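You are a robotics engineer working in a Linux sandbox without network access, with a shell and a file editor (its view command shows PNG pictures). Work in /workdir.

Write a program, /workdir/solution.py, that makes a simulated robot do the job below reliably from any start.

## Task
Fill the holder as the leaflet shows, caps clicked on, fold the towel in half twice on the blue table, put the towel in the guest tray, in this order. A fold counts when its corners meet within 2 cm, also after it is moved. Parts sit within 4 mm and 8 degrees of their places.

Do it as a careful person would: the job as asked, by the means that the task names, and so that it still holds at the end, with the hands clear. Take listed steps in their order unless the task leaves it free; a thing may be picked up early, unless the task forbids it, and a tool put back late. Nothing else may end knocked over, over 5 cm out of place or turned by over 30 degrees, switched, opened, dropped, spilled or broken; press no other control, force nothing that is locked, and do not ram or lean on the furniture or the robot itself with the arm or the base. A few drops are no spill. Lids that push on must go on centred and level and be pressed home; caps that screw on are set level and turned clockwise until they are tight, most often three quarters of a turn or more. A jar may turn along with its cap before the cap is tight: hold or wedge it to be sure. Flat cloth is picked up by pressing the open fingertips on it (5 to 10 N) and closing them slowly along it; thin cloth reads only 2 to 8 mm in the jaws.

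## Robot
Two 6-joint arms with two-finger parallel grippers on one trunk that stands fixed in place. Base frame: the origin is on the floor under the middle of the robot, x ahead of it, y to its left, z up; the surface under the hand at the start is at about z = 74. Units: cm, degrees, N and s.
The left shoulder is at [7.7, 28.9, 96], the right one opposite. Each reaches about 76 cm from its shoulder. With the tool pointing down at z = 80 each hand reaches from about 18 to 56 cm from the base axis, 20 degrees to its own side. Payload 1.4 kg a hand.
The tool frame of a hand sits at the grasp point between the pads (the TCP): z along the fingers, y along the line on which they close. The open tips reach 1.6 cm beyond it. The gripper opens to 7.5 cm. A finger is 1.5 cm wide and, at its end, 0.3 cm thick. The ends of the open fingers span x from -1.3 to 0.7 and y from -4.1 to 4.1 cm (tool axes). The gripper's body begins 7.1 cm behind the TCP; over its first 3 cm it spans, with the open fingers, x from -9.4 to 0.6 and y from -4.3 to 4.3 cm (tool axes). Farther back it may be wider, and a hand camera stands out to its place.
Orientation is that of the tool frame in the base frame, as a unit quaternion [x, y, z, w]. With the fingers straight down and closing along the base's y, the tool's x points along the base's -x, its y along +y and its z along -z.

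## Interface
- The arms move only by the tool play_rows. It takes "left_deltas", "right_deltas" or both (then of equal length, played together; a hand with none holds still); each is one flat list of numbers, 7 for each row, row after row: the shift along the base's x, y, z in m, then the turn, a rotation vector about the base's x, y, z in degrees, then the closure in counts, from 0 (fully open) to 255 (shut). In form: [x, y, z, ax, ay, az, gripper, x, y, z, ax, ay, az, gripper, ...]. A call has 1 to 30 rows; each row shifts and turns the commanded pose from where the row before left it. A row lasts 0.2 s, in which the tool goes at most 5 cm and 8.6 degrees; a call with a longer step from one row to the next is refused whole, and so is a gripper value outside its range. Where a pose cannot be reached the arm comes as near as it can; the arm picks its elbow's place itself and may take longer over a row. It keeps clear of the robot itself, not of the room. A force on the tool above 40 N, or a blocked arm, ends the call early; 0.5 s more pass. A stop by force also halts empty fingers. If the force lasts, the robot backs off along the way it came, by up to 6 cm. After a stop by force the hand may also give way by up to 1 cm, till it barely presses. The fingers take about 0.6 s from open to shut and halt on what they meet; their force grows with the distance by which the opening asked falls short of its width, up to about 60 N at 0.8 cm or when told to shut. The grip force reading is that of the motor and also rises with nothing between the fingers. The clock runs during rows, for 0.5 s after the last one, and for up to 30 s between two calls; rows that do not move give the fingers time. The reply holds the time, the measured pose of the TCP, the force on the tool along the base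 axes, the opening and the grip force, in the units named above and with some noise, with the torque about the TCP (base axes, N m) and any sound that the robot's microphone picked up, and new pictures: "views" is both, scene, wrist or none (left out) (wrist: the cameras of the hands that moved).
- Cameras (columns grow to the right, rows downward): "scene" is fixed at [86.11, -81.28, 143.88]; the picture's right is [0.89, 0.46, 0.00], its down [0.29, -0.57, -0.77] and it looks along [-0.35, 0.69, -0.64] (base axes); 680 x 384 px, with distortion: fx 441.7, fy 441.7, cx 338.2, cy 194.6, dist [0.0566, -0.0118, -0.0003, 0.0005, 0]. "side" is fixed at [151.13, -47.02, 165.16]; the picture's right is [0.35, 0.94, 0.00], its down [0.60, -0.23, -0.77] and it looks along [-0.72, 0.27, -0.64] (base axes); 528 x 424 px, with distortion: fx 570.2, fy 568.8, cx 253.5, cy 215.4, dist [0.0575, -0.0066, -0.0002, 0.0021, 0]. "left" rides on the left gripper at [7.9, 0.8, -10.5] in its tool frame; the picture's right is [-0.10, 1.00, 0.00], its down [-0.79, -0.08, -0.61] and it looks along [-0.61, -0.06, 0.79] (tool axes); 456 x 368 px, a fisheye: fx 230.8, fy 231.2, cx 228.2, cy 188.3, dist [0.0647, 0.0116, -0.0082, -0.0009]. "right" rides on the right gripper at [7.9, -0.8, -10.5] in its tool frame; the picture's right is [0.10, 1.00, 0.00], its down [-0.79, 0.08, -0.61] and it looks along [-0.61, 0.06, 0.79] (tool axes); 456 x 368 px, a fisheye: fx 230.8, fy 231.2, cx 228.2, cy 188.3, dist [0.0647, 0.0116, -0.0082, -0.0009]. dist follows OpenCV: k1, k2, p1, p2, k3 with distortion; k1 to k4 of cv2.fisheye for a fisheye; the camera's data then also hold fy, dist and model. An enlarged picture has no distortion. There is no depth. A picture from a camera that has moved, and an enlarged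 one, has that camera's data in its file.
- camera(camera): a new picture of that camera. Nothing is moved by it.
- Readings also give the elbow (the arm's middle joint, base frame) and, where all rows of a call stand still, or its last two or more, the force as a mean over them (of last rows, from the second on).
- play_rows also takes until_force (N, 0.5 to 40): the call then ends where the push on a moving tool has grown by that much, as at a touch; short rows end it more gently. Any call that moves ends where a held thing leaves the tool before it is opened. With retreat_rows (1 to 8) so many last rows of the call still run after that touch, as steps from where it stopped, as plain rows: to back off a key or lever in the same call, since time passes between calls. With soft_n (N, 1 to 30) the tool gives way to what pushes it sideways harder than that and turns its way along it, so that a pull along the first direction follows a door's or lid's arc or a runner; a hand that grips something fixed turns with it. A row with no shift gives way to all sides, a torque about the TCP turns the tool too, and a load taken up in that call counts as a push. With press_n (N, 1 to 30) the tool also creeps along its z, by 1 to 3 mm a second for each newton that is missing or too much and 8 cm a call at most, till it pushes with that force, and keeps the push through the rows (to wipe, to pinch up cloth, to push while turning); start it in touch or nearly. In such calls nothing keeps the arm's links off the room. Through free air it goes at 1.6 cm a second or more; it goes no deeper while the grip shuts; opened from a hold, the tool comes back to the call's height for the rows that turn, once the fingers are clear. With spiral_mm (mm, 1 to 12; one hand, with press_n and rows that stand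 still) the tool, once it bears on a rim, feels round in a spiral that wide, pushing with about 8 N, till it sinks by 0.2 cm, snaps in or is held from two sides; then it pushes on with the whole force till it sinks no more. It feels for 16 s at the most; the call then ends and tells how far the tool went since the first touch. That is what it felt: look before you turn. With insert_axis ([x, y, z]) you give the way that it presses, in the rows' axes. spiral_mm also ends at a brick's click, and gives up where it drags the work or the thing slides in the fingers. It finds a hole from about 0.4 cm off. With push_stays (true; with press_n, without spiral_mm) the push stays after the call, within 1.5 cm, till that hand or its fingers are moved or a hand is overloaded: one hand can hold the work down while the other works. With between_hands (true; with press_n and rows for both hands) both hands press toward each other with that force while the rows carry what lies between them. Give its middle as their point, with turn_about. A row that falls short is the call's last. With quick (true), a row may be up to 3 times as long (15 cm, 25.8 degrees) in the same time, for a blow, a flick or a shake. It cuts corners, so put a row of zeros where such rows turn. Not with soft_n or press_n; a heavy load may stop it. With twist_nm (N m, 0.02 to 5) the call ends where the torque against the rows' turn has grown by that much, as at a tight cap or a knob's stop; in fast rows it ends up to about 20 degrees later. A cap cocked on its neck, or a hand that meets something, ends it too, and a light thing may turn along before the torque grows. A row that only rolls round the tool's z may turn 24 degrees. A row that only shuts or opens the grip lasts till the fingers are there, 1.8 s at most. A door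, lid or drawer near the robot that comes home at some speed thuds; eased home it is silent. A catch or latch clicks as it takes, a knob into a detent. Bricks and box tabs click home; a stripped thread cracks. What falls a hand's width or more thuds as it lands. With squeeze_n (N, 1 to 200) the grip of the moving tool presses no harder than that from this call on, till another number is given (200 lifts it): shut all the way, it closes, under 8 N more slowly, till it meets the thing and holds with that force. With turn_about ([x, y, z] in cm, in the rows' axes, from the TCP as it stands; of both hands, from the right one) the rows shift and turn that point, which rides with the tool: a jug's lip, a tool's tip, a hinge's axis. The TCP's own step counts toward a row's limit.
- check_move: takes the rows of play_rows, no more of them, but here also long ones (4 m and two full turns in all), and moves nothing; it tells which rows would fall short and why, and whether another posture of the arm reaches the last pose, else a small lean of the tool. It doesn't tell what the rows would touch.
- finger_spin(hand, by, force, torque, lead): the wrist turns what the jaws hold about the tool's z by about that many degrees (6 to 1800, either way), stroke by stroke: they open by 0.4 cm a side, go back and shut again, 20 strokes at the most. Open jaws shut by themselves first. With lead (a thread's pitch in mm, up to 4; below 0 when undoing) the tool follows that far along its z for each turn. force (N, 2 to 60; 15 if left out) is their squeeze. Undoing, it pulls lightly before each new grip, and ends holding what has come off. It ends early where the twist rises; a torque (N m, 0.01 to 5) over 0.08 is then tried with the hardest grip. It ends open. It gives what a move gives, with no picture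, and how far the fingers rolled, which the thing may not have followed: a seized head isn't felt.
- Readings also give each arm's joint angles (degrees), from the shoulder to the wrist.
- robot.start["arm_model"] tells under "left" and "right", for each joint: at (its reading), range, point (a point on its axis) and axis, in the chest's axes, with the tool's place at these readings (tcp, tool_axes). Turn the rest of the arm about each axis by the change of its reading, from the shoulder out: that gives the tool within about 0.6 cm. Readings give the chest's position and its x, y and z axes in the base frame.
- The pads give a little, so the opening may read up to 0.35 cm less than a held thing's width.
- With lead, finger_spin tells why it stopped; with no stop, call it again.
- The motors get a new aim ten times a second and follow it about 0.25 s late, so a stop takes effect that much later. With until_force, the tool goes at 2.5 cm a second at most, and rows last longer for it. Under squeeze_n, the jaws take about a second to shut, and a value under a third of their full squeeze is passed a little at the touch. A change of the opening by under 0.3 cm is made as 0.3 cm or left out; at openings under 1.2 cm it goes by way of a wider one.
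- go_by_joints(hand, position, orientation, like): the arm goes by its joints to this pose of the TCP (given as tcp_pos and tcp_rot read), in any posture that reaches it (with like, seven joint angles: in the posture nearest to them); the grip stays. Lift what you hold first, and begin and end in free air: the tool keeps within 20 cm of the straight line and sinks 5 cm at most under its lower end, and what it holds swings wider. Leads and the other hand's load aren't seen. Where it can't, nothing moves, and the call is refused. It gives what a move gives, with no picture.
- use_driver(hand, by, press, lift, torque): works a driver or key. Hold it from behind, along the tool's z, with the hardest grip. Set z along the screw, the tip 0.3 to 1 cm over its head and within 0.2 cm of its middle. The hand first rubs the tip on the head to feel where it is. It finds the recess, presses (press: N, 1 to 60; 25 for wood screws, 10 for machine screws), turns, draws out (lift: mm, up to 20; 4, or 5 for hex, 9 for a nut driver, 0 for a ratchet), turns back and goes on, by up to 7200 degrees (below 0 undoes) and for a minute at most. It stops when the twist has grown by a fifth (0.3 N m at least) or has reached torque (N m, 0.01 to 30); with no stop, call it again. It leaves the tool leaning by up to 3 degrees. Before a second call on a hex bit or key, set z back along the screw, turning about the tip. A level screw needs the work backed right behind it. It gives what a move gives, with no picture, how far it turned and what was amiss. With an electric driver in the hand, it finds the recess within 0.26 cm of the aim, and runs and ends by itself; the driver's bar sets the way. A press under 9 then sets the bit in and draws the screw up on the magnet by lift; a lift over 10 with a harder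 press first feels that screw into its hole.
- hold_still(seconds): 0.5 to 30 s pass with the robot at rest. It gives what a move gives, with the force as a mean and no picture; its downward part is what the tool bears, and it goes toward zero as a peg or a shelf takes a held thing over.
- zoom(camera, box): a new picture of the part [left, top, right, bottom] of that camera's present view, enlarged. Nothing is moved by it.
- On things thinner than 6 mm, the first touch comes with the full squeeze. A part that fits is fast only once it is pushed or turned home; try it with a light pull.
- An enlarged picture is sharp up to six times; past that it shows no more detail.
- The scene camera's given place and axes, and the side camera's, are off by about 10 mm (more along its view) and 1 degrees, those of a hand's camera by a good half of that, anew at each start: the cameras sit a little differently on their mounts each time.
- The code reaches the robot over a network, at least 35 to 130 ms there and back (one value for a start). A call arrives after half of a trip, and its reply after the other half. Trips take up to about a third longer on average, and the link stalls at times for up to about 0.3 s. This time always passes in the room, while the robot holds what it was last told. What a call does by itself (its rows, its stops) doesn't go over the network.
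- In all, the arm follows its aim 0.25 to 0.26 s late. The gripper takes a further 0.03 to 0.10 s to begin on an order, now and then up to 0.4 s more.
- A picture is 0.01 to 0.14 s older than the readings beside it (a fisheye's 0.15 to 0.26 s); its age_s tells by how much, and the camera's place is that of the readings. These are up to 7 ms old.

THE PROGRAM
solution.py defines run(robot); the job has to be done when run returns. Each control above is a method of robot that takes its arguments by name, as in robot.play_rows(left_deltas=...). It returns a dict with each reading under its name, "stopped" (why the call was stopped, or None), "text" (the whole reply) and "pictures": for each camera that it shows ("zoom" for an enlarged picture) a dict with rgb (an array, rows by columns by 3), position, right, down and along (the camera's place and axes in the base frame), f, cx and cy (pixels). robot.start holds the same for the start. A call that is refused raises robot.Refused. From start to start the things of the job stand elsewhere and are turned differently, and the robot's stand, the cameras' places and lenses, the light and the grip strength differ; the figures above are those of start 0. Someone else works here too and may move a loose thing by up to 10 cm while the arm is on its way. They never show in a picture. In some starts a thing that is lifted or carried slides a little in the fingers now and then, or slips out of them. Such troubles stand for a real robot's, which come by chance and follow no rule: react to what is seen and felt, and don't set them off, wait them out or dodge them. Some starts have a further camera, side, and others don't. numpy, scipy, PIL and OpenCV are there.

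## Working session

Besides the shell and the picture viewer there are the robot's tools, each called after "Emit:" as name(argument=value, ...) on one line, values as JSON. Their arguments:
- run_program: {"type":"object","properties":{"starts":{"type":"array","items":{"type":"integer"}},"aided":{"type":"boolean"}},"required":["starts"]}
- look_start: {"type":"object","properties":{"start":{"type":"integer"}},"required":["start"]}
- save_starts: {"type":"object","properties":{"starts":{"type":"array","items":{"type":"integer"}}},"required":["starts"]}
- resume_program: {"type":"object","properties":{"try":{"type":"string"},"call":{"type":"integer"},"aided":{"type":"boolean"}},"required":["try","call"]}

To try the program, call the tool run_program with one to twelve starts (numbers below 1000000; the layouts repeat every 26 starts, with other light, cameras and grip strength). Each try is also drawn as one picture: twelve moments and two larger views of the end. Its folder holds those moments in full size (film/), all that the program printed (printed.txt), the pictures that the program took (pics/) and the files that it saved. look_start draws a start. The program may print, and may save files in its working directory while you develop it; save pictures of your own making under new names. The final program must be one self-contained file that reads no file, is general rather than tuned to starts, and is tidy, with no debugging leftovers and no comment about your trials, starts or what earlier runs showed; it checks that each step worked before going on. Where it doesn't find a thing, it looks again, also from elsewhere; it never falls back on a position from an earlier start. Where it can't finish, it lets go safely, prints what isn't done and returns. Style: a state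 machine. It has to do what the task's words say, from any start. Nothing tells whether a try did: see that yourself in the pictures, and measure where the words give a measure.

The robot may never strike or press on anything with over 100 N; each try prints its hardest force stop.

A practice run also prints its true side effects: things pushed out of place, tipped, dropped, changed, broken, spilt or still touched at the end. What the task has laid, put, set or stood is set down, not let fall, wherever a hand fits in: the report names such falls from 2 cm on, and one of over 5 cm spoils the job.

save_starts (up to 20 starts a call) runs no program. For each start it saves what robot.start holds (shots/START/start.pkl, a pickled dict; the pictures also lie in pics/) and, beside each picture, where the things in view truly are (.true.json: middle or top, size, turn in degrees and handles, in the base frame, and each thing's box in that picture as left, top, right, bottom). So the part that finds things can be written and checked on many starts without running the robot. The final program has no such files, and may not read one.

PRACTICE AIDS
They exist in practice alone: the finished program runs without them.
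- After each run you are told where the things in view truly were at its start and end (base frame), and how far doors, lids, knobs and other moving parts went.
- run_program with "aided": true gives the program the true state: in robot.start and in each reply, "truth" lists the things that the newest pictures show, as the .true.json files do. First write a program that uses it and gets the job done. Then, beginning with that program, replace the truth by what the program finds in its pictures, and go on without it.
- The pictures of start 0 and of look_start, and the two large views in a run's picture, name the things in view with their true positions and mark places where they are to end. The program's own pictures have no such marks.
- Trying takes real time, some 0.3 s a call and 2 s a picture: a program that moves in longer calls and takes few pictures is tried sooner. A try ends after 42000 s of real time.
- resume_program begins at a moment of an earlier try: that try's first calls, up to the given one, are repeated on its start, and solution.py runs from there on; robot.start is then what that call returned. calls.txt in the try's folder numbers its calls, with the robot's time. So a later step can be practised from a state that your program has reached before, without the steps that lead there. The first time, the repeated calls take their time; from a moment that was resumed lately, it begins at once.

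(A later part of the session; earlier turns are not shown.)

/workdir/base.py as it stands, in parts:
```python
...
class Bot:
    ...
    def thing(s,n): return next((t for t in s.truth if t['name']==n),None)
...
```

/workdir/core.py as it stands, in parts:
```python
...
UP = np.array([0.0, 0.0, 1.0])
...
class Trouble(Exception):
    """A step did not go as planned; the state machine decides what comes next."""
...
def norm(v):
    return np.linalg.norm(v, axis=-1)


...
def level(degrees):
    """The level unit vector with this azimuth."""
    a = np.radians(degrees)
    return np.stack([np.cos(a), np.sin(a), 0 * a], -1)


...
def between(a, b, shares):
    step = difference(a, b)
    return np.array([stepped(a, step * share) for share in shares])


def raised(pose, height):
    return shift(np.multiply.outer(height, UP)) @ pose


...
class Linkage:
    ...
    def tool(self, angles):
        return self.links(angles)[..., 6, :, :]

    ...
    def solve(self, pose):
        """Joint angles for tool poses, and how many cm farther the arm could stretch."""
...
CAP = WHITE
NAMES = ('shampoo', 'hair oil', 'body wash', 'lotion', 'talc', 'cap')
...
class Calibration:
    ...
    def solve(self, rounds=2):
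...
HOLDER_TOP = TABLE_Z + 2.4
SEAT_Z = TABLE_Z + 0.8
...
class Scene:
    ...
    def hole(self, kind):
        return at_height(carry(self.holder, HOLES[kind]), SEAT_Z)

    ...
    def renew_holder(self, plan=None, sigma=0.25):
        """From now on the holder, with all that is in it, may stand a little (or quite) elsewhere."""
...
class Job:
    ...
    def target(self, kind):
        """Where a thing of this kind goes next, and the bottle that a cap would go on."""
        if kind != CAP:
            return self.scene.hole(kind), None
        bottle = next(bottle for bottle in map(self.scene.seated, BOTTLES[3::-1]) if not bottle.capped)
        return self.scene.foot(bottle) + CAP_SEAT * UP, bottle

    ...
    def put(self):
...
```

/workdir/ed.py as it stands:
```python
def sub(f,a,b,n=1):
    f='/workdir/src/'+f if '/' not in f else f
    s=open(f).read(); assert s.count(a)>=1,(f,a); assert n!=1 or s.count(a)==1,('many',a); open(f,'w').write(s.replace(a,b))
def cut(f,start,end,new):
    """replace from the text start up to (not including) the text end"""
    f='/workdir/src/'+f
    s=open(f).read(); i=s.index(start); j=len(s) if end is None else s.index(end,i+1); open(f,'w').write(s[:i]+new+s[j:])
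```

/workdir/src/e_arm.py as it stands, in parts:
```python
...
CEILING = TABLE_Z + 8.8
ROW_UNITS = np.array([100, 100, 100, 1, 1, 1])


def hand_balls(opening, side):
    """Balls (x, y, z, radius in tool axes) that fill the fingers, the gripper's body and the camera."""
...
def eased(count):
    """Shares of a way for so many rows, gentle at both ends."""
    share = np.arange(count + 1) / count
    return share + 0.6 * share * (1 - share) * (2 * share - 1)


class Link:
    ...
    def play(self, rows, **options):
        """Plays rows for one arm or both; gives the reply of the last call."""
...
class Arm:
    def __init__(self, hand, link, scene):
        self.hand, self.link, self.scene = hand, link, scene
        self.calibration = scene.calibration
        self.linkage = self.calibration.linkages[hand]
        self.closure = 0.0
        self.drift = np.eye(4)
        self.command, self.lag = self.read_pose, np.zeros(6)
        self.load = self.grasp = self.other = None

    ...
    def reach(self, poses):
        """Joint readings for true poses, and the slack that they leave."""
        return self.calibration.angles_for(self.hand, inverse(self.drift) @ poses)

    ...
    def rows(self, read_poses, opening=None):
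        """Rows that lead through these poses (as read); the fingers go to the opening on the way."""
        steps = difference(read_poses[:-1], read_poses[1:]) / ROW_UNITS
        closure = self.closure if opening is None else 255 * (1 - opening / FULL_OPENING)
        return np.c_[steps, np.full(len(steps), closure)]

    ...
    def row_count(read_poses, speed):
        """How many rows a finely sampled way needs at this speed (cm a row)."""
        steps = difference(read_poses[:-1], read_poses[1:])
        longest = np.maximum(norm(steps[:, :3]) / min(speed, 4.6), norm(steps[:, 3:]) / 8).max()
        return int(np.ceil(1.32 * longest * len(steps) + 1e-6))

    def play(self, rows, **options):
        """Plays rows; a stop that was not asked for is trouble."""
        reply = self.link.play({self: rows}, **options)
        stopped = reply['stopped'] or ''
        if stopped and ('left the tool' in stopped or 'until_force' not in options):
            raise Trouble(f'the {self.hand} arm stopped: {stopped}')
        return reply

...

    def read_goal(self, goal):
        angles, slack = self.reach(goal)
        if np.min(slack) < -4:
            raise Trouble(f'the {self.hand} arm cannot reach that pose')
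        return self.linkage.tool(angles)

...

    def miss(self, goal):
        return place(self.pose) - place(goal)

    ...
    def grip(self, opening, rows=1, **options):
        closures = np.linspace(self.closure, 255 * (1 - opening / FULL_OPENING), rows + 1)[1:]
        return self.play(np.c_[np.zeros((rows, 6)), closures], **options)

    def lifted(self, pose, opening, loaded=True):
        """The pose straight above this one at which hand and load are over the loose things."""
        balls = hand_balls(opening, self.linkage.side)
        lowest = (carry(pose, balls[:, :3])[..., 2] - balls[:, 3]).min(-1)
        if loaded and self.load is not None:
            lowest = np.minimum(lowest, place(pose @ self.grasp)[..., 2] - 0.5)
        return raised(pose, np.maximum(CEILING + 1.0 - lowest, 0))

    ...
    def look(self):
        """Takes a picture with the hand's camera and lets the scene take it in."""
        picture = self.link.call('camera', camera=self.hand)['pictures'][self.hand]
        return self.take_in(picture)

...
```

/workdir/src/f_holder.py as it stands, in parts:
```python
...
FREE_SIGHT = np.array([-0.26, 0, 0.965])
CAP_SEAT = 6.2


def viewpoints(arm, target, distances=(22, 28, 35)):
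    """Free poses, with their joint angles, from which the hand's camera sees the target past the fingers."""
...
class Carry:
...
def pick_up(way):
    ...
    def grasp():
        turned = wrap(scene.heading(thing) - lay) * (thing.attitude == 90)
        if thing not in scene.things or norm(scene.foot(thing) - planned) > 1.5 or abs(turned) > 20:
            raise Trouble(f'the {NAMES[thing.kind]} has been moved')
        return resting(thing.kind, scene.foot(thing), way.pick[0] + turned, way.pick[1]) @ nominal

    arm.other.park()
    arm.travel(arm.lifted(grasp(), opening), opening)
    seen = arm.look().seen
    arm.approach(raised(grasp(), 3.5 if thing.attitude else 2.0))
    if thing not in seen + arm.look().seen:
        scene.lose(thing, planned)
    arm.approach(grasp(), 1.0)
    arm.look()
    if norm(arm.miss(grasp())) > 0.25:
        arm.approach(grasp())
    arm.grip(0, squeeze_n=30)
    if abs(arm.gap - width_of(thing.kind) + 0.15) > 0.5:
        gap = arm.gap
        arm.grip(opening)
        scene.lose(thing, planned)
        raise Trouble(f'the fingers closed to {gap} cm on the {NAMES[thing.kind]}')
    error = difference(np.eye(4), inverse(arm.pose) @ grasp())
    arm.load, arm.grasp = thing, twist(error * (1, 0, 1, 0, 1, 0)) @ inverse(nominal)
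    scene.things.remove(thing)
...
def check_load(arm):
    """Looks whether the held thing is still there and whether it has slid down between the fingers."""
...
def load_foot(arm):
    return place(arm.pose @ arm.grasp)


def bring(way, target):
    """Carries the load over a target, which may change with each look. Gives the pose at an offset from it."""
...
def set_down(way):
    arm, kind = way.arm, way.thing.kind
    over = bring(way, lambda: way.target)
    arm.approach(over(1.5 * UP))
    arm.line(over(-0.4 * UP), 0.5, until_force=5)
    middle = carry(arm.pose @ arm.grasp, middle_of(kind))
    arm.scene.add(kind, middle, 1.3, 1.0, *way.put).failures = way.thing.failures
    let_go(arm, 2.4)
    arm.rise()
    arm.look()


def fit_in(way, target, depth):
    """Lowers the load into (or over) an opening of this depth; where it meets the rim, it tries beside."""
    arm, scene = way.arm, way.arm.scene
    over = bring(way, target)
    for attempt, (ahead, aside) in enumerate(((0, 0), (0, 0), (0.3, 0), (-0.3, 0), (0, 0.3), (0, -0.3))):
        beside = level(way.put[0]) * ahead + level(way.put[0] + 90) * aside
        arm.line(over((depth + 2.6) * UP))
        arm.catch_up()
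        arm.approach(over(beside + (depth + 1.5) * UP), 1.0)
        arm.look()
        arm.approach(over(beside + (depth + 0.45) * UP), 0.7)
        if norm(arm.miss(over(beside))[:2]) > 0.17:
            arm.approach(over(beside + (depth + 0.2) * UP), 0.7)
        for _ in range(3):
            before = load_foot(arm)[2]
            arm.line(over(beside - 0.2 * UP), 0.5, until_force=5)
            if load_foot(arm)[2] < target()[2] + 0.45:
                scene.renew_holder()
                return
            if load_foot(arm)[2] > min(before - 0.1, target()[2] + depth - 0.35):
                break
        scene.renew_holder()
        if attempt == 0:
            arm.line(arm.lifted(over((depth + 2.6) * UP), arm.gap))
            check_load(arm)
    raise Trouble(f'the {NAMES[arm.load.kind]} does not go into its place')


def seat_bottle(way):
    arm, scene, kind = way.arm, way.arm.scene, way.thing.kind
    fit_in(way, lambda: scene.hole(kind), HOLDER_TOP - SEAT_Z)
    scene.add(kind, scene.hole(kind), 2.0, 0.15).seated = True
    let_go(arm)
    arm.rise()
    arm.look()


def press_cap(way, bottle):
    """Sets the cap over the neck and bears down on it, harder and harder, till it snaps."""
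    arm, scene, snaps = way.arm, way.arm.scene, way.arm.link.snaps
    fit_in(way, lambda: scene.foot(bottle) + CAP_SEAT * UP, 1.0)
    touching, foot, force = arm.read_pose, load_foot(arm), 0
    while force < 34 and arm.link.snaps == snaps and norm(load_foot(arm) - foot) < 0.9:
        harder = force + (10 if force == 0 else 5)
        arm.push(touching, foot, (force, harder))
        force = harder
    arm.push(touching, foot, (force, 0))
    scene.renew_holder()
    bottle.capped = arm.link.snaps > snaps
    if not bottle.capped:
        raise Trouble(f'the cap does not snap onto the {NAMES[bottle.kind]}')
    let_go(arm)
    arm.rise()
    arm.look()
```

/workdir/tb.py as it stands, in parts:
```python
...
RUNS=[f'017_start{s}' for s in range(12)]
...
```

View /workdir/v/a.png

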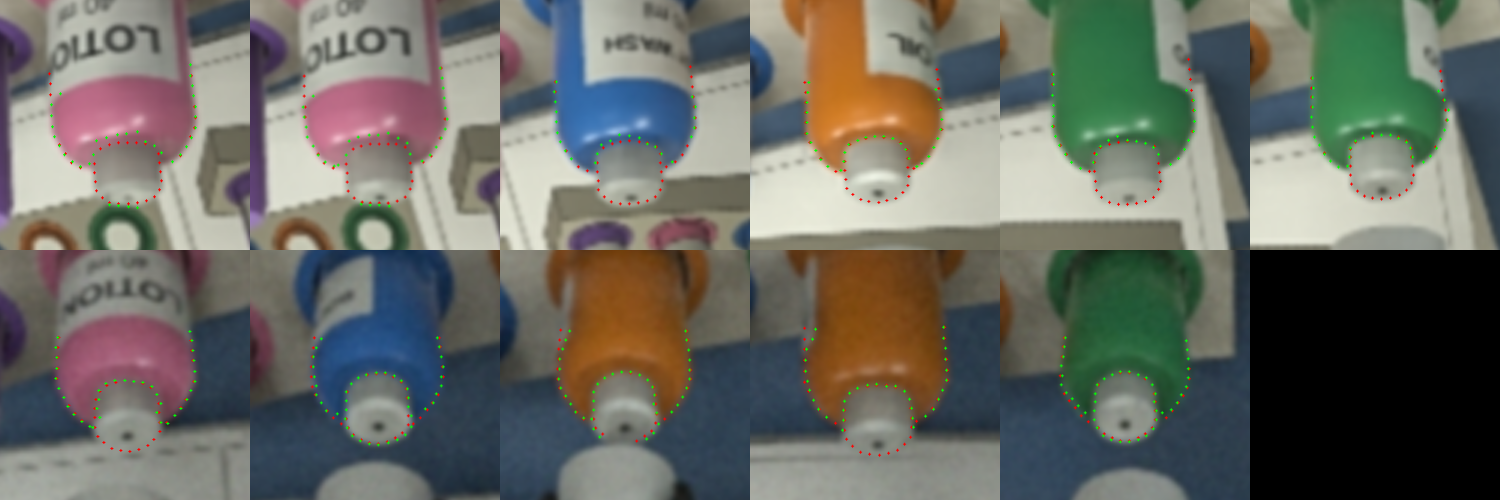

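```bash
cd /workdir && export OMP_NUM_THREADS=1 OPENBLAS_NUM_THREADS=1; cat > s10.py <<'E'
import tb
from tb import *
def byslant(runs):
    import multiprocessing as mp
    cv2.setNumThreads(1)
    with mp.Pool(2) as P: R=P.map(one,runs,1)
    A=np.array([r for res in R for r in res],float)
    for name,m in (('bottle',A[:,1]!=CAP),('cap',(A[:,1]==CAP)&(A[:,3]>0))):
        for lo,hi in ((-99,25),(25,42),(42,99)):
            B=A[m&(A[:,2]>lo)&(A[:,2]<=hi)][:,4:]; print('  ',name,lo,hi,len(B),'mean',B.mean(0),'sd',B.std(0))
    sys.stdout.flush()
print('base'); byslant(RUNS)
print('no renew'); tb.touched=lambda sc:None; byslant(RUNS)
print('renew .1'); tb.touched=lambda sc:sc.renew_holder(sigma=0.1); byslant(RUNS)
E
python s10.py
```

```text
base
   bottle -99 25 10 mean [-0.01 -0.02 -0.  ] sd [0.09 0.08 0.09]
   bottle 25 42 25 mean [ 0.02  0.   -0.05] sd [0.12 0.07 0.18]
   bottle 42 99 29 mean [-0.02 -0.02  0.02] sd [0.17 0.09 0.07]
   cap -99 25 9 mean [-0.04 -0.    0.03] sd [0.06 0.06 0.06]
   cap 25 42 24 mean [ 0.02 -0.01  0.02] sd [0.16 0.06 0.11]
   cap 42 99 14 mean [-0.01 -0.03 -0.04] sd [0.19 0.07 0.22]
no renew
   bottle -99 25 10 mean [-0.01 -0.02 -0.01] sd [0.09 0.07 0.08]
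   bottle 25 42 25 mean [ 0.01  0.   -0.05] sd [0.13 0.07 0.18]
   bottle 42 99 29 mean [-0.03 -0.04  0.02] sd [0.14 0.09 0.08]
   cap -99 25 9 mean [-0.02 -0.01  0.02] sd [0.05 0.07 0.06]
   cap 25 42 24 mean [ 0.02 -0.01  0.  ] sd [0.14 0.06 0.1 ]
   cap 42 99 14 mean [ 0.05 -0.03 -0.05] sd [0.19 0.08 0.25]
renew .1
   bottle -99 25 10 mean [-0.01 -0.02 -0.  ] sd [0.09 0.08 0.09]
   bottle 25 42 25 mean [ 0.02  0.   -0.05] sd [0.13 0.07 0.18]
   bottle 42 99 29 mean [-0.01 -0.02  0.02] sd [0.15 0.08 0.07]
   cap -99 25 9 mean [-0.04 -0.    0.03] sd [0.05 0.06 0.06]
   cap 25 42 24 mean [ 0.01 -0.01  0.01] sd [0.16 0.06 0.1 ]
   cap 42 99 14 mean [ 0.02 -0.01 -0.04] sd [0.17 0.1  0.23]
```

```bash
cd /workdir && python - <<'E'
from ed import *
f='e_arm.py'
cut(f,'    def read_goal(self','    def miss(self','''    def aim_for(self, goal):
        """The joint angles to command for a true pose, given the lag that friction was seen to leave."""
        angles, slack = self.reach(goal)
        if np.min(slack) < -4:
            raise Trouble(f'the {self.hand} arm cannot reach that pose')
        return angles + self.lag

    def leg(self, start, end, speed):
        return between(start, end, eased(self.row_count(np.array([start, end]), speed)))[1:]

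    def line_rows(self, goal, speed=2.5, opening=None):
        poses = self.leg(self.command, self.linkage.tool(self.aim_for(goal)), speed)
        return self.rows(np.concatenate([[self.command], poses]), opening)

    def line(self, goal, speed=2.5, opening=None, **options):
        return self.play(self.line_rows(goal, speed, opening), **options)

    def approach(self, goal, speed=2.0):
        """Comes down to a pose with each joint turning its usual way at the end, so that its lag repeats."""
        now, angles = self.linkage.solve(self.command)[0], self.aim_for(goal)
        if not self.lag.any():
            self.sense = np.sign(angles - self.aim_for(raised(goal, 1.0)))
            self.sense[[0, 4, 5]] = 1, -1, 1
        via, end = self.linkage.tool(np.array([angles - self.sense * np.maximum(self.sense * (angles - now), PLAY), angles]))
        self.play(self.rows(np.concatenate([[self.command], self.leg(self.command, via, 2), [via], self.leg(via, end, speed)])))
        if norm(self.miss(goal)) > 1.6:
            raise Trouble(f'something holds the {self.hand} arm back')
        self.lag = angles - self.reach(self.pose)[0]

''')
sub(f,"ROW_UNITS = np.array([100, 100, 100, 1, 1, 1])\n","ROW_UNITS = np.array([100, 100, 100, 1, 1, 1])\n# Degrees by which each joint's command must turn to take up the play that friction leaves.\nPLAY = np.array([0.35, 0.7, 0.7, 0.7, 0.6, 0.6])\n")
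sub(f,"self.command, self.lag = self.read_pose, np.zeros(6)","self.command, self.lag, self.sense = self.read_pose, np.zeros(6), np.ones(6)")
f='f_holder.py'
cut(f,'def fit_in(','def seat_bottle','''def fit_in(way, target, depth):
    """Lowers the load into (or over) an opening of this depth; where it meets the rim, it tries beside."""
    arm, scene = way.arm, way.arm.scene
    over = bring(way, target)
    for attempt, (ahead, aside) in enumerate(TRIES):
        beside = level(way.put[0]) * ahead + level(way.put[0] + 90) * aside
        if attempt % 3 == 0:
            arm.approach(over((depth + 1.5) * UP))
            arm.look()
        arm.approach(over(beside + (depth + 0.5) * UP), 0.7)
        if norm(arm.miss(over(beside))[:2]) > 0.12:
            arm.line(over(beside + (depth + 1.3) * UP))
            arm.approach(over(beside + (depth + 0.5) * UP), 0.7)
        arm.line(over(beside + (depth - 0.95) * UP), 0.4)
        scene.renew_holder(sigma=0.15)
        if load_foot(arm)[2] < target()[2] + depth - 0.55:
            return over(beside)
        if attempt % 3 == 2:
            arm.line(arm.lifted(over((depth + 3) * UP), arm.gap))
            check_load(arm)
        else:
            arm.line(over(beside + (depth + 1.3) * UP))
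    raise Trouble(f'the {NAMES[arm.load.kind]} does not go into its place')


''')
sub(f,"CAP_SEAT = 6.2\n","CAP_SEAT = 6.2\n# Offsets along and across the hand's heading; the camera is least sure of the distance.\nTRIES = ((0, 0), (-0.27, 0), (0.27, 0), (0, 0), (-0.5, 0), (0.5, 0), (-0.1, 0.22), (-0.1, -0.22), (-0.75, 0))\n")
sub(f,"    fit_in(way, lambda: scene.hole(kind), HOLDER_TOP - SEAT_Z)\n","    arm.line(raised(fit_in(way, lambda: scene.hole(kind), HOLDER_TOP - SEAT_Z), -0.1), 0.5)\n")
sub(f,"norm(load_foot(arm) - foot) < 0.9:","norm(load_foot(arm) - foot) < 0.5 + 0.065 * force:")
sub(f,"arm.grip(0, squeeze_n=30)","arm.grip(0, squeeze_n=45 if thing.kind == CAP else 30)")
sub(f,"    if norm(arm.miss(grasp())) > 0.25:\n        arm.approach(grasp())\n","    if norm(arm.miss(grasp())) > 0.25:\n        arm.line(grasp())\n")
sub(f,"""    arm.approach(over(1.5 * UP))
    arm.line(over(-0.4 * UP), 0.5, until_force=5)""","""    arm.approach(over(1.5 * UP))
    arm.line(over(-0.3 * UP), 0.5)""")
E
for s in 7 11; do grep -E "way |TROUBLE|things" runs/017_start$s/log.txt | cut -c1-330 | tail -9; done; grep -E "way |TROUBLE|things" runs/017_start4/log.txt | cut -c1-330 | sed -n '1p;9,13p'; grep -E "way |TROUBLE|things" runs/017_start8/log.txt | cut -c1-330 | sed -n '1p;7,12p'
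```

```text
   way cap left slant 30.0 [36.81  0.  ] [-4.35  0.  ] cost 5.1 final True at [42.26 57.13 74.  ] to [63.69 25.61 81.  ]
   things [(4, [71.6, 17.7], 24.4), (3, [67.8, 21.5], 31.6), (2, [63.7, 25.5], 22.0), (1, [59.6, 29.2], 6.0), (0, [55.9, 33.3], 3.6), (5, [21.3, 40.0], 0.4), (5, [25.7, 28.0], 0.3)]
   things [(4, [71.6, 17.7], 24.4), (3, [67.7, 21.6], 32.4), (2, [63.7, 25.5], 22.8), (1, [59.6, 29.2], 6.0), (0, [55.9, 33.3], 3.6), (5, [21.4, 40.0], 1.2), (5, [25.8, 28.0], 0.3)]
   way cap left slant 20.0 [93.08  0.  ] [-0.83  0.  ] cost 6.4 final True at [21.4  40.04 74.  ] to [59.63 29.23 81.  ]
   TROUBLE the fingers closed to 0.0 cm on the cap
   things [(4, [71.6, 17.7], 24.4), (3, [67.6, 21.6], 33.2), (2, [63.6, 25.6], 22.8), (1, [59.6, 29.2], 6.0), (0, [55.9, 33.3], 3.6), (5, [25.7, 28.3], 1.1), (5, [21.4, 40.3], 0.4)]
   things [(4, [71.6, 17.7], 24.4), (3, [67.6, 21.6], 33.2), (2, [63.6, 25.6], 22.8), (1, [59.6, 29.2], 6.0), (0, [55.9, 33.3], 3.6), (5, [25.7, 28.3], 1.9), (5, [21.4, 40.2], 1.2)]
   way cap left slant 20.0 [-64.99   0.  ] [-0.83  0.  ] cost 5.2 final True at [25.67 28.28 74.  ] to [59.63 29.22 81.  ]
   TROUBLE the fingers closed to 0.0 cm on the cap
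   things [(4, [67.6, 6.7], 13.2), (3, [63.6, 10.4], 21.2), (2, [59.7, 14.4], 17.2), (1, [55.6, 18.4], 10.8), (0, [51.6, 22.3], 6.0), (5, [21.6, 8.9], 0.2), (5, [21.8, 8.9], 1.2)]
   things [(4, [67.6, 6.7], 13.2), (3, [63.6, 10.4], 21.2), (2, [59.7, 14.4], 17.2), (1, [55.6, 18.4], 10.8), (0, [51.6, 22.3], 6.0), (5, [21.6, 8.9], 0.2), (5, [21.8, 8.9], 1.2)]
   things [(4, [67.6, 6.7], 13.2), (3, [63.6, 10.4], 21.2), (2, [59.7, 14.4], 17.2), (1, [55.6, 18.4], 10.8), (0, [51.6, 22.3], 6.0), (5, [21.6, 8.9], 0.2), (5, [21.8, 8.9], 1.2)]
   things [(4, [67.6, 6.7], 13.2), (3, [63.6, 10.4], 21.2), (2, [59.7, 14.4], 17.2), (1, [55.6, 18.4], 10.8), (0, [51.6, 22.3], 6.0), (5, [21.6, 8.9], 0.2), (5, [21.8, 8.9], 1.2)]
   things [(4, [67.6, 6.7], 13.2), (3, [63.6, 10.4], 21.2), (2, [59.7, 14.4], 17.2), (1, [55.6, 18.4], 10.8), (0, [51.6, 22.3], 6.0), (5, [21.6, 8.9], 0.2), (5, [21.8, 8.9], 1.2)]
   things [(4, [67.6, 6.7], 13.2), (3, [63.6, 10.4], 21.2), (2, [59.7, 14.4], 17.2), (1, [55.6, 18.4], 10.8), (0, [51.6, 22.3], 6.0), (5, [21.6, 8.9], 0.2), (5, [21.8, 8.9], 1.2)]
   things [(4, [67.6, 6.7], 13.2), (3, [63.6, 10.4], 21.2), (2, [59.7, 14.4], 17.2), (1, [55.6, 18.4], 10.8), (0, [51.6, 22.3], 6.0), (5, [21.6, 8.9], 0.2), (5, [21.8, 8.9], 1.2)]
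   things [(4, [67.6, 6.7], 13.2), (3, [63.6, 10.4], 21.2), (2, [59.7, 14.4], 17.2), (1, [55.6, 18.4], 10.8), (0, [51.6, 22.3], 6.0), (5, [21.6, 8.9], 0.2), (5, [21.8, 8.9], 1.2)]
   things [(4, [67.6, 6.7], 13.2), (3, [63.6, 10.4], 21.2), (2, [59.7, 14.4], 17.2), (1, [55.6, 18.4], 10.8), (0, [51.6, 22.3], 6.0), (5, [21.6, 8.9], 0.2), (5, [21.8, 8.9], 1.2)]
   things [(0, [34.8, 53.1], 5.2), (3, [18.5, 60.2], 3.6), (4, [37.1, 66.9], 5.4), (5, [24.1, 46.9], 5.3), (2, [25.3, 61.6], 3.6), (5, [25.2, 36.8], 3.0), (5, [32.3, 48.0], 4.1), (5, [6.2, 45.4], 0.5), (1, [24.7, 27.6], 1.1)]
   way cap left slant 10.0 [64.59  0.  ] [12.18  0.  ] cost 4.0 final True at [25.16 36.82 74.  ] to [49.76 39.44 81.  ]
   way cap left slant 10.0 [49.57  0.  ] [18.88  0.  ] cost 4.1 final True at [32.3  48.12 74.  ] to [45.76 43.6  81.  ]
   things [(5, [6.1, 45.4], 1.3), (4, [57.8, 31.4], 18.8), (3, [53.9, 35.3], 22.8), (2, [49.7, 39.3], 23.6), (1, [45.8, 43.5], 23.6), (0, [41.7, 47.3], 13.2)]
   way cap left slant -12.0 [89.6  0. ] [85.9  0. ] cost 5.0 final True at [ 6.11 45.42 74.  ] to [41.72 47.34 81.  ]
   TROUBLE the cap has been moved
   things [(0, [69.3, 21.8], 8.7), (2, [43.8, 19.6], 5.9), (3, [49.9, 26.2], 6.2), (4, [56.1, 20.7], 8.6), (5, [54.7, 0.4], 11.9), (5, [70.5, 2.2], 10.4), (5, [64.3, 3.0], 8.8), (1, [46.9, 12.1], 4.2), (5, [60.1, 9.4], 7.0)]
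   way cap right slant 30.0 [31.92  0.  ] [16.06  0.  ] cost 4.9 final True at [54.59  0.27 74.  ] to [ 49.08 -17.59  81.  ]
   way cap left slant 45.0 [-20.94   0.  ] [-42.95   0.  ] cost 6.8 final True at [59.99  9.34 74.  ] to [ 52.84 -13.6   81.  ]
   way cap left slant 50.0 [-25.03   0.  ] [-38.05   0.  ] cost 7.3 final True at [64.16  2.84 74.  ] to [56.75 -9.72 81.  ]
   TROUBLE the cap does not snap onto the hair oil
   TROUBLE the cap does not snap onto the hair oil
   way cap left slant 45.0 [-10.01   0.  ] [-38.05   0.  ] cost 7.0 final True at [57.26 20.96 74.  ] to [56.75 -9.72 81.  ]
```

```bash
cd /workdir && for s in 7 11 4; do grep -B16 -m1 -E "TROUBLE the (fingers closed|cap has been moved)" runs/017_start$s/log.txt | grep -E "camera|way" | cut -c1-100; done; grep -B16 -E "TROUBLE the (fingers closed)" runs/017_start7/log.txt | grep -E "camera|way|grip" | cut -c1-140 | head -6;  grep -A16 "slant -12" runs/017_start11/log.txt | head -18 | cut -c1-150
```

```text
232 camera left put>press_cap>look
   way cap left slant 30.0 [-64.98   0.  ] [-4.37  0.  ] cost 5.7 final True at [25.69 28.28 74.  ] 
234 camera left pick>pick_up>look
236 camera left pick>pick_up>look
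176 camera left put>press_cap>look
   way cap left slant 20.0 [-83.09   0.  ] [-13.1   0. ] cost 4.7 final True at [21.88  8.86 74.  ] 
178 camera left pick>pick_up>look
180 camera left pick>pick_up>look
182 camera left pick>pick_up>look
221 camera left put>press_cap>look
223 camera left search>look_at>look
   way cap left slant -12.0 [89.6  0. ] [85.9  0. ] cost 5.0 final True at [ 6.11 45.42 74.  ] to [4
225 camera left pick>pick_up>look
227 camera left pick>pick_up>look
   way cap left slant 30.0 [93.71  0.  ] [-4.35  0.  ] cost 7.4 final True at [21.38 40.26 74.  ] to [63.69 25.61 81.  ]
239 camera left pick>pick_up>look
241 camera left pick>pick_up>look
243 camera left pick>pick_up>look
245 t297 pick>pick_up>grip 1 {'squeeze_n': 30} l [21.12 39.78 81.5 ] F[-0.3  0.2 -0.2] gap 0.0/33.0 
246 t298 pick>pick_up>grip 1  l [21.12 39.87 81.52] F[-0.3 -0.8  0.1] gap 4.84/0.1 
   way cap left slant -12.0 [-29.63   0.  ] [-118.1    0. ] cost 6.0 final True at [19.81 22.14 74.  ] to [55.59 18.46 81.  ]
== pick call 186 real 319
187 t239 pick_up>travel>pass_through 13  l [20.25 21.27 85.72] F[-0.4 -0.1  0.9] gap 4.86/0.0 
188 camera left pick>pick_up>look
189 t241 pick_up>approach>line 5  l [20.11 21.44 78.33] F[0.6 0.4 0.3] gap 4.86/0.1 
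      approach [ 0.31 -0.27  0.26 -0.46 -0.28 -0.14]
190 camera left pick>pick_up>look
191 t242 pick_up>approach>line 3  l [19.75 21.66 76.2 ] F[ 0.1  1.3 -0.4] gap 4.86/0.1 
      approach [-0.04 -0.02  0.13  0.11 -0.13 -0.18]
192 camera left pick>pick_up>look
193 t244 pick>pick_up>grip 1 {'squeeze_n': 30} l [19.7  21.74 76.12] F[-0.3  0.   1.1] gap 2.39/31.1 
194 t246 pick_up>rise>line 6  l [19.72 21.96 86.27] F[-0.2 -0.3 -0.1] gap 2.39/30.8 
195 camera left pick_up>check_load>look
      check_load [(-0.1, 0.52, 6.1), (-0.1, 0.52, 6.1), (-0.1, 0.54, 6.6)] [-0.37  0.    2.13] foot [19.72 22.39 84.11] [('bottle cap', [19.8, 22.3, 8
== put call 195 real 333
196 t250 bring>travel>pass_through 15  l [55.94 17.77 87.47] F[ 0.2 -0.7  0.1] gap 2.39/30.9 
197 camera left bring>check_load>look
```

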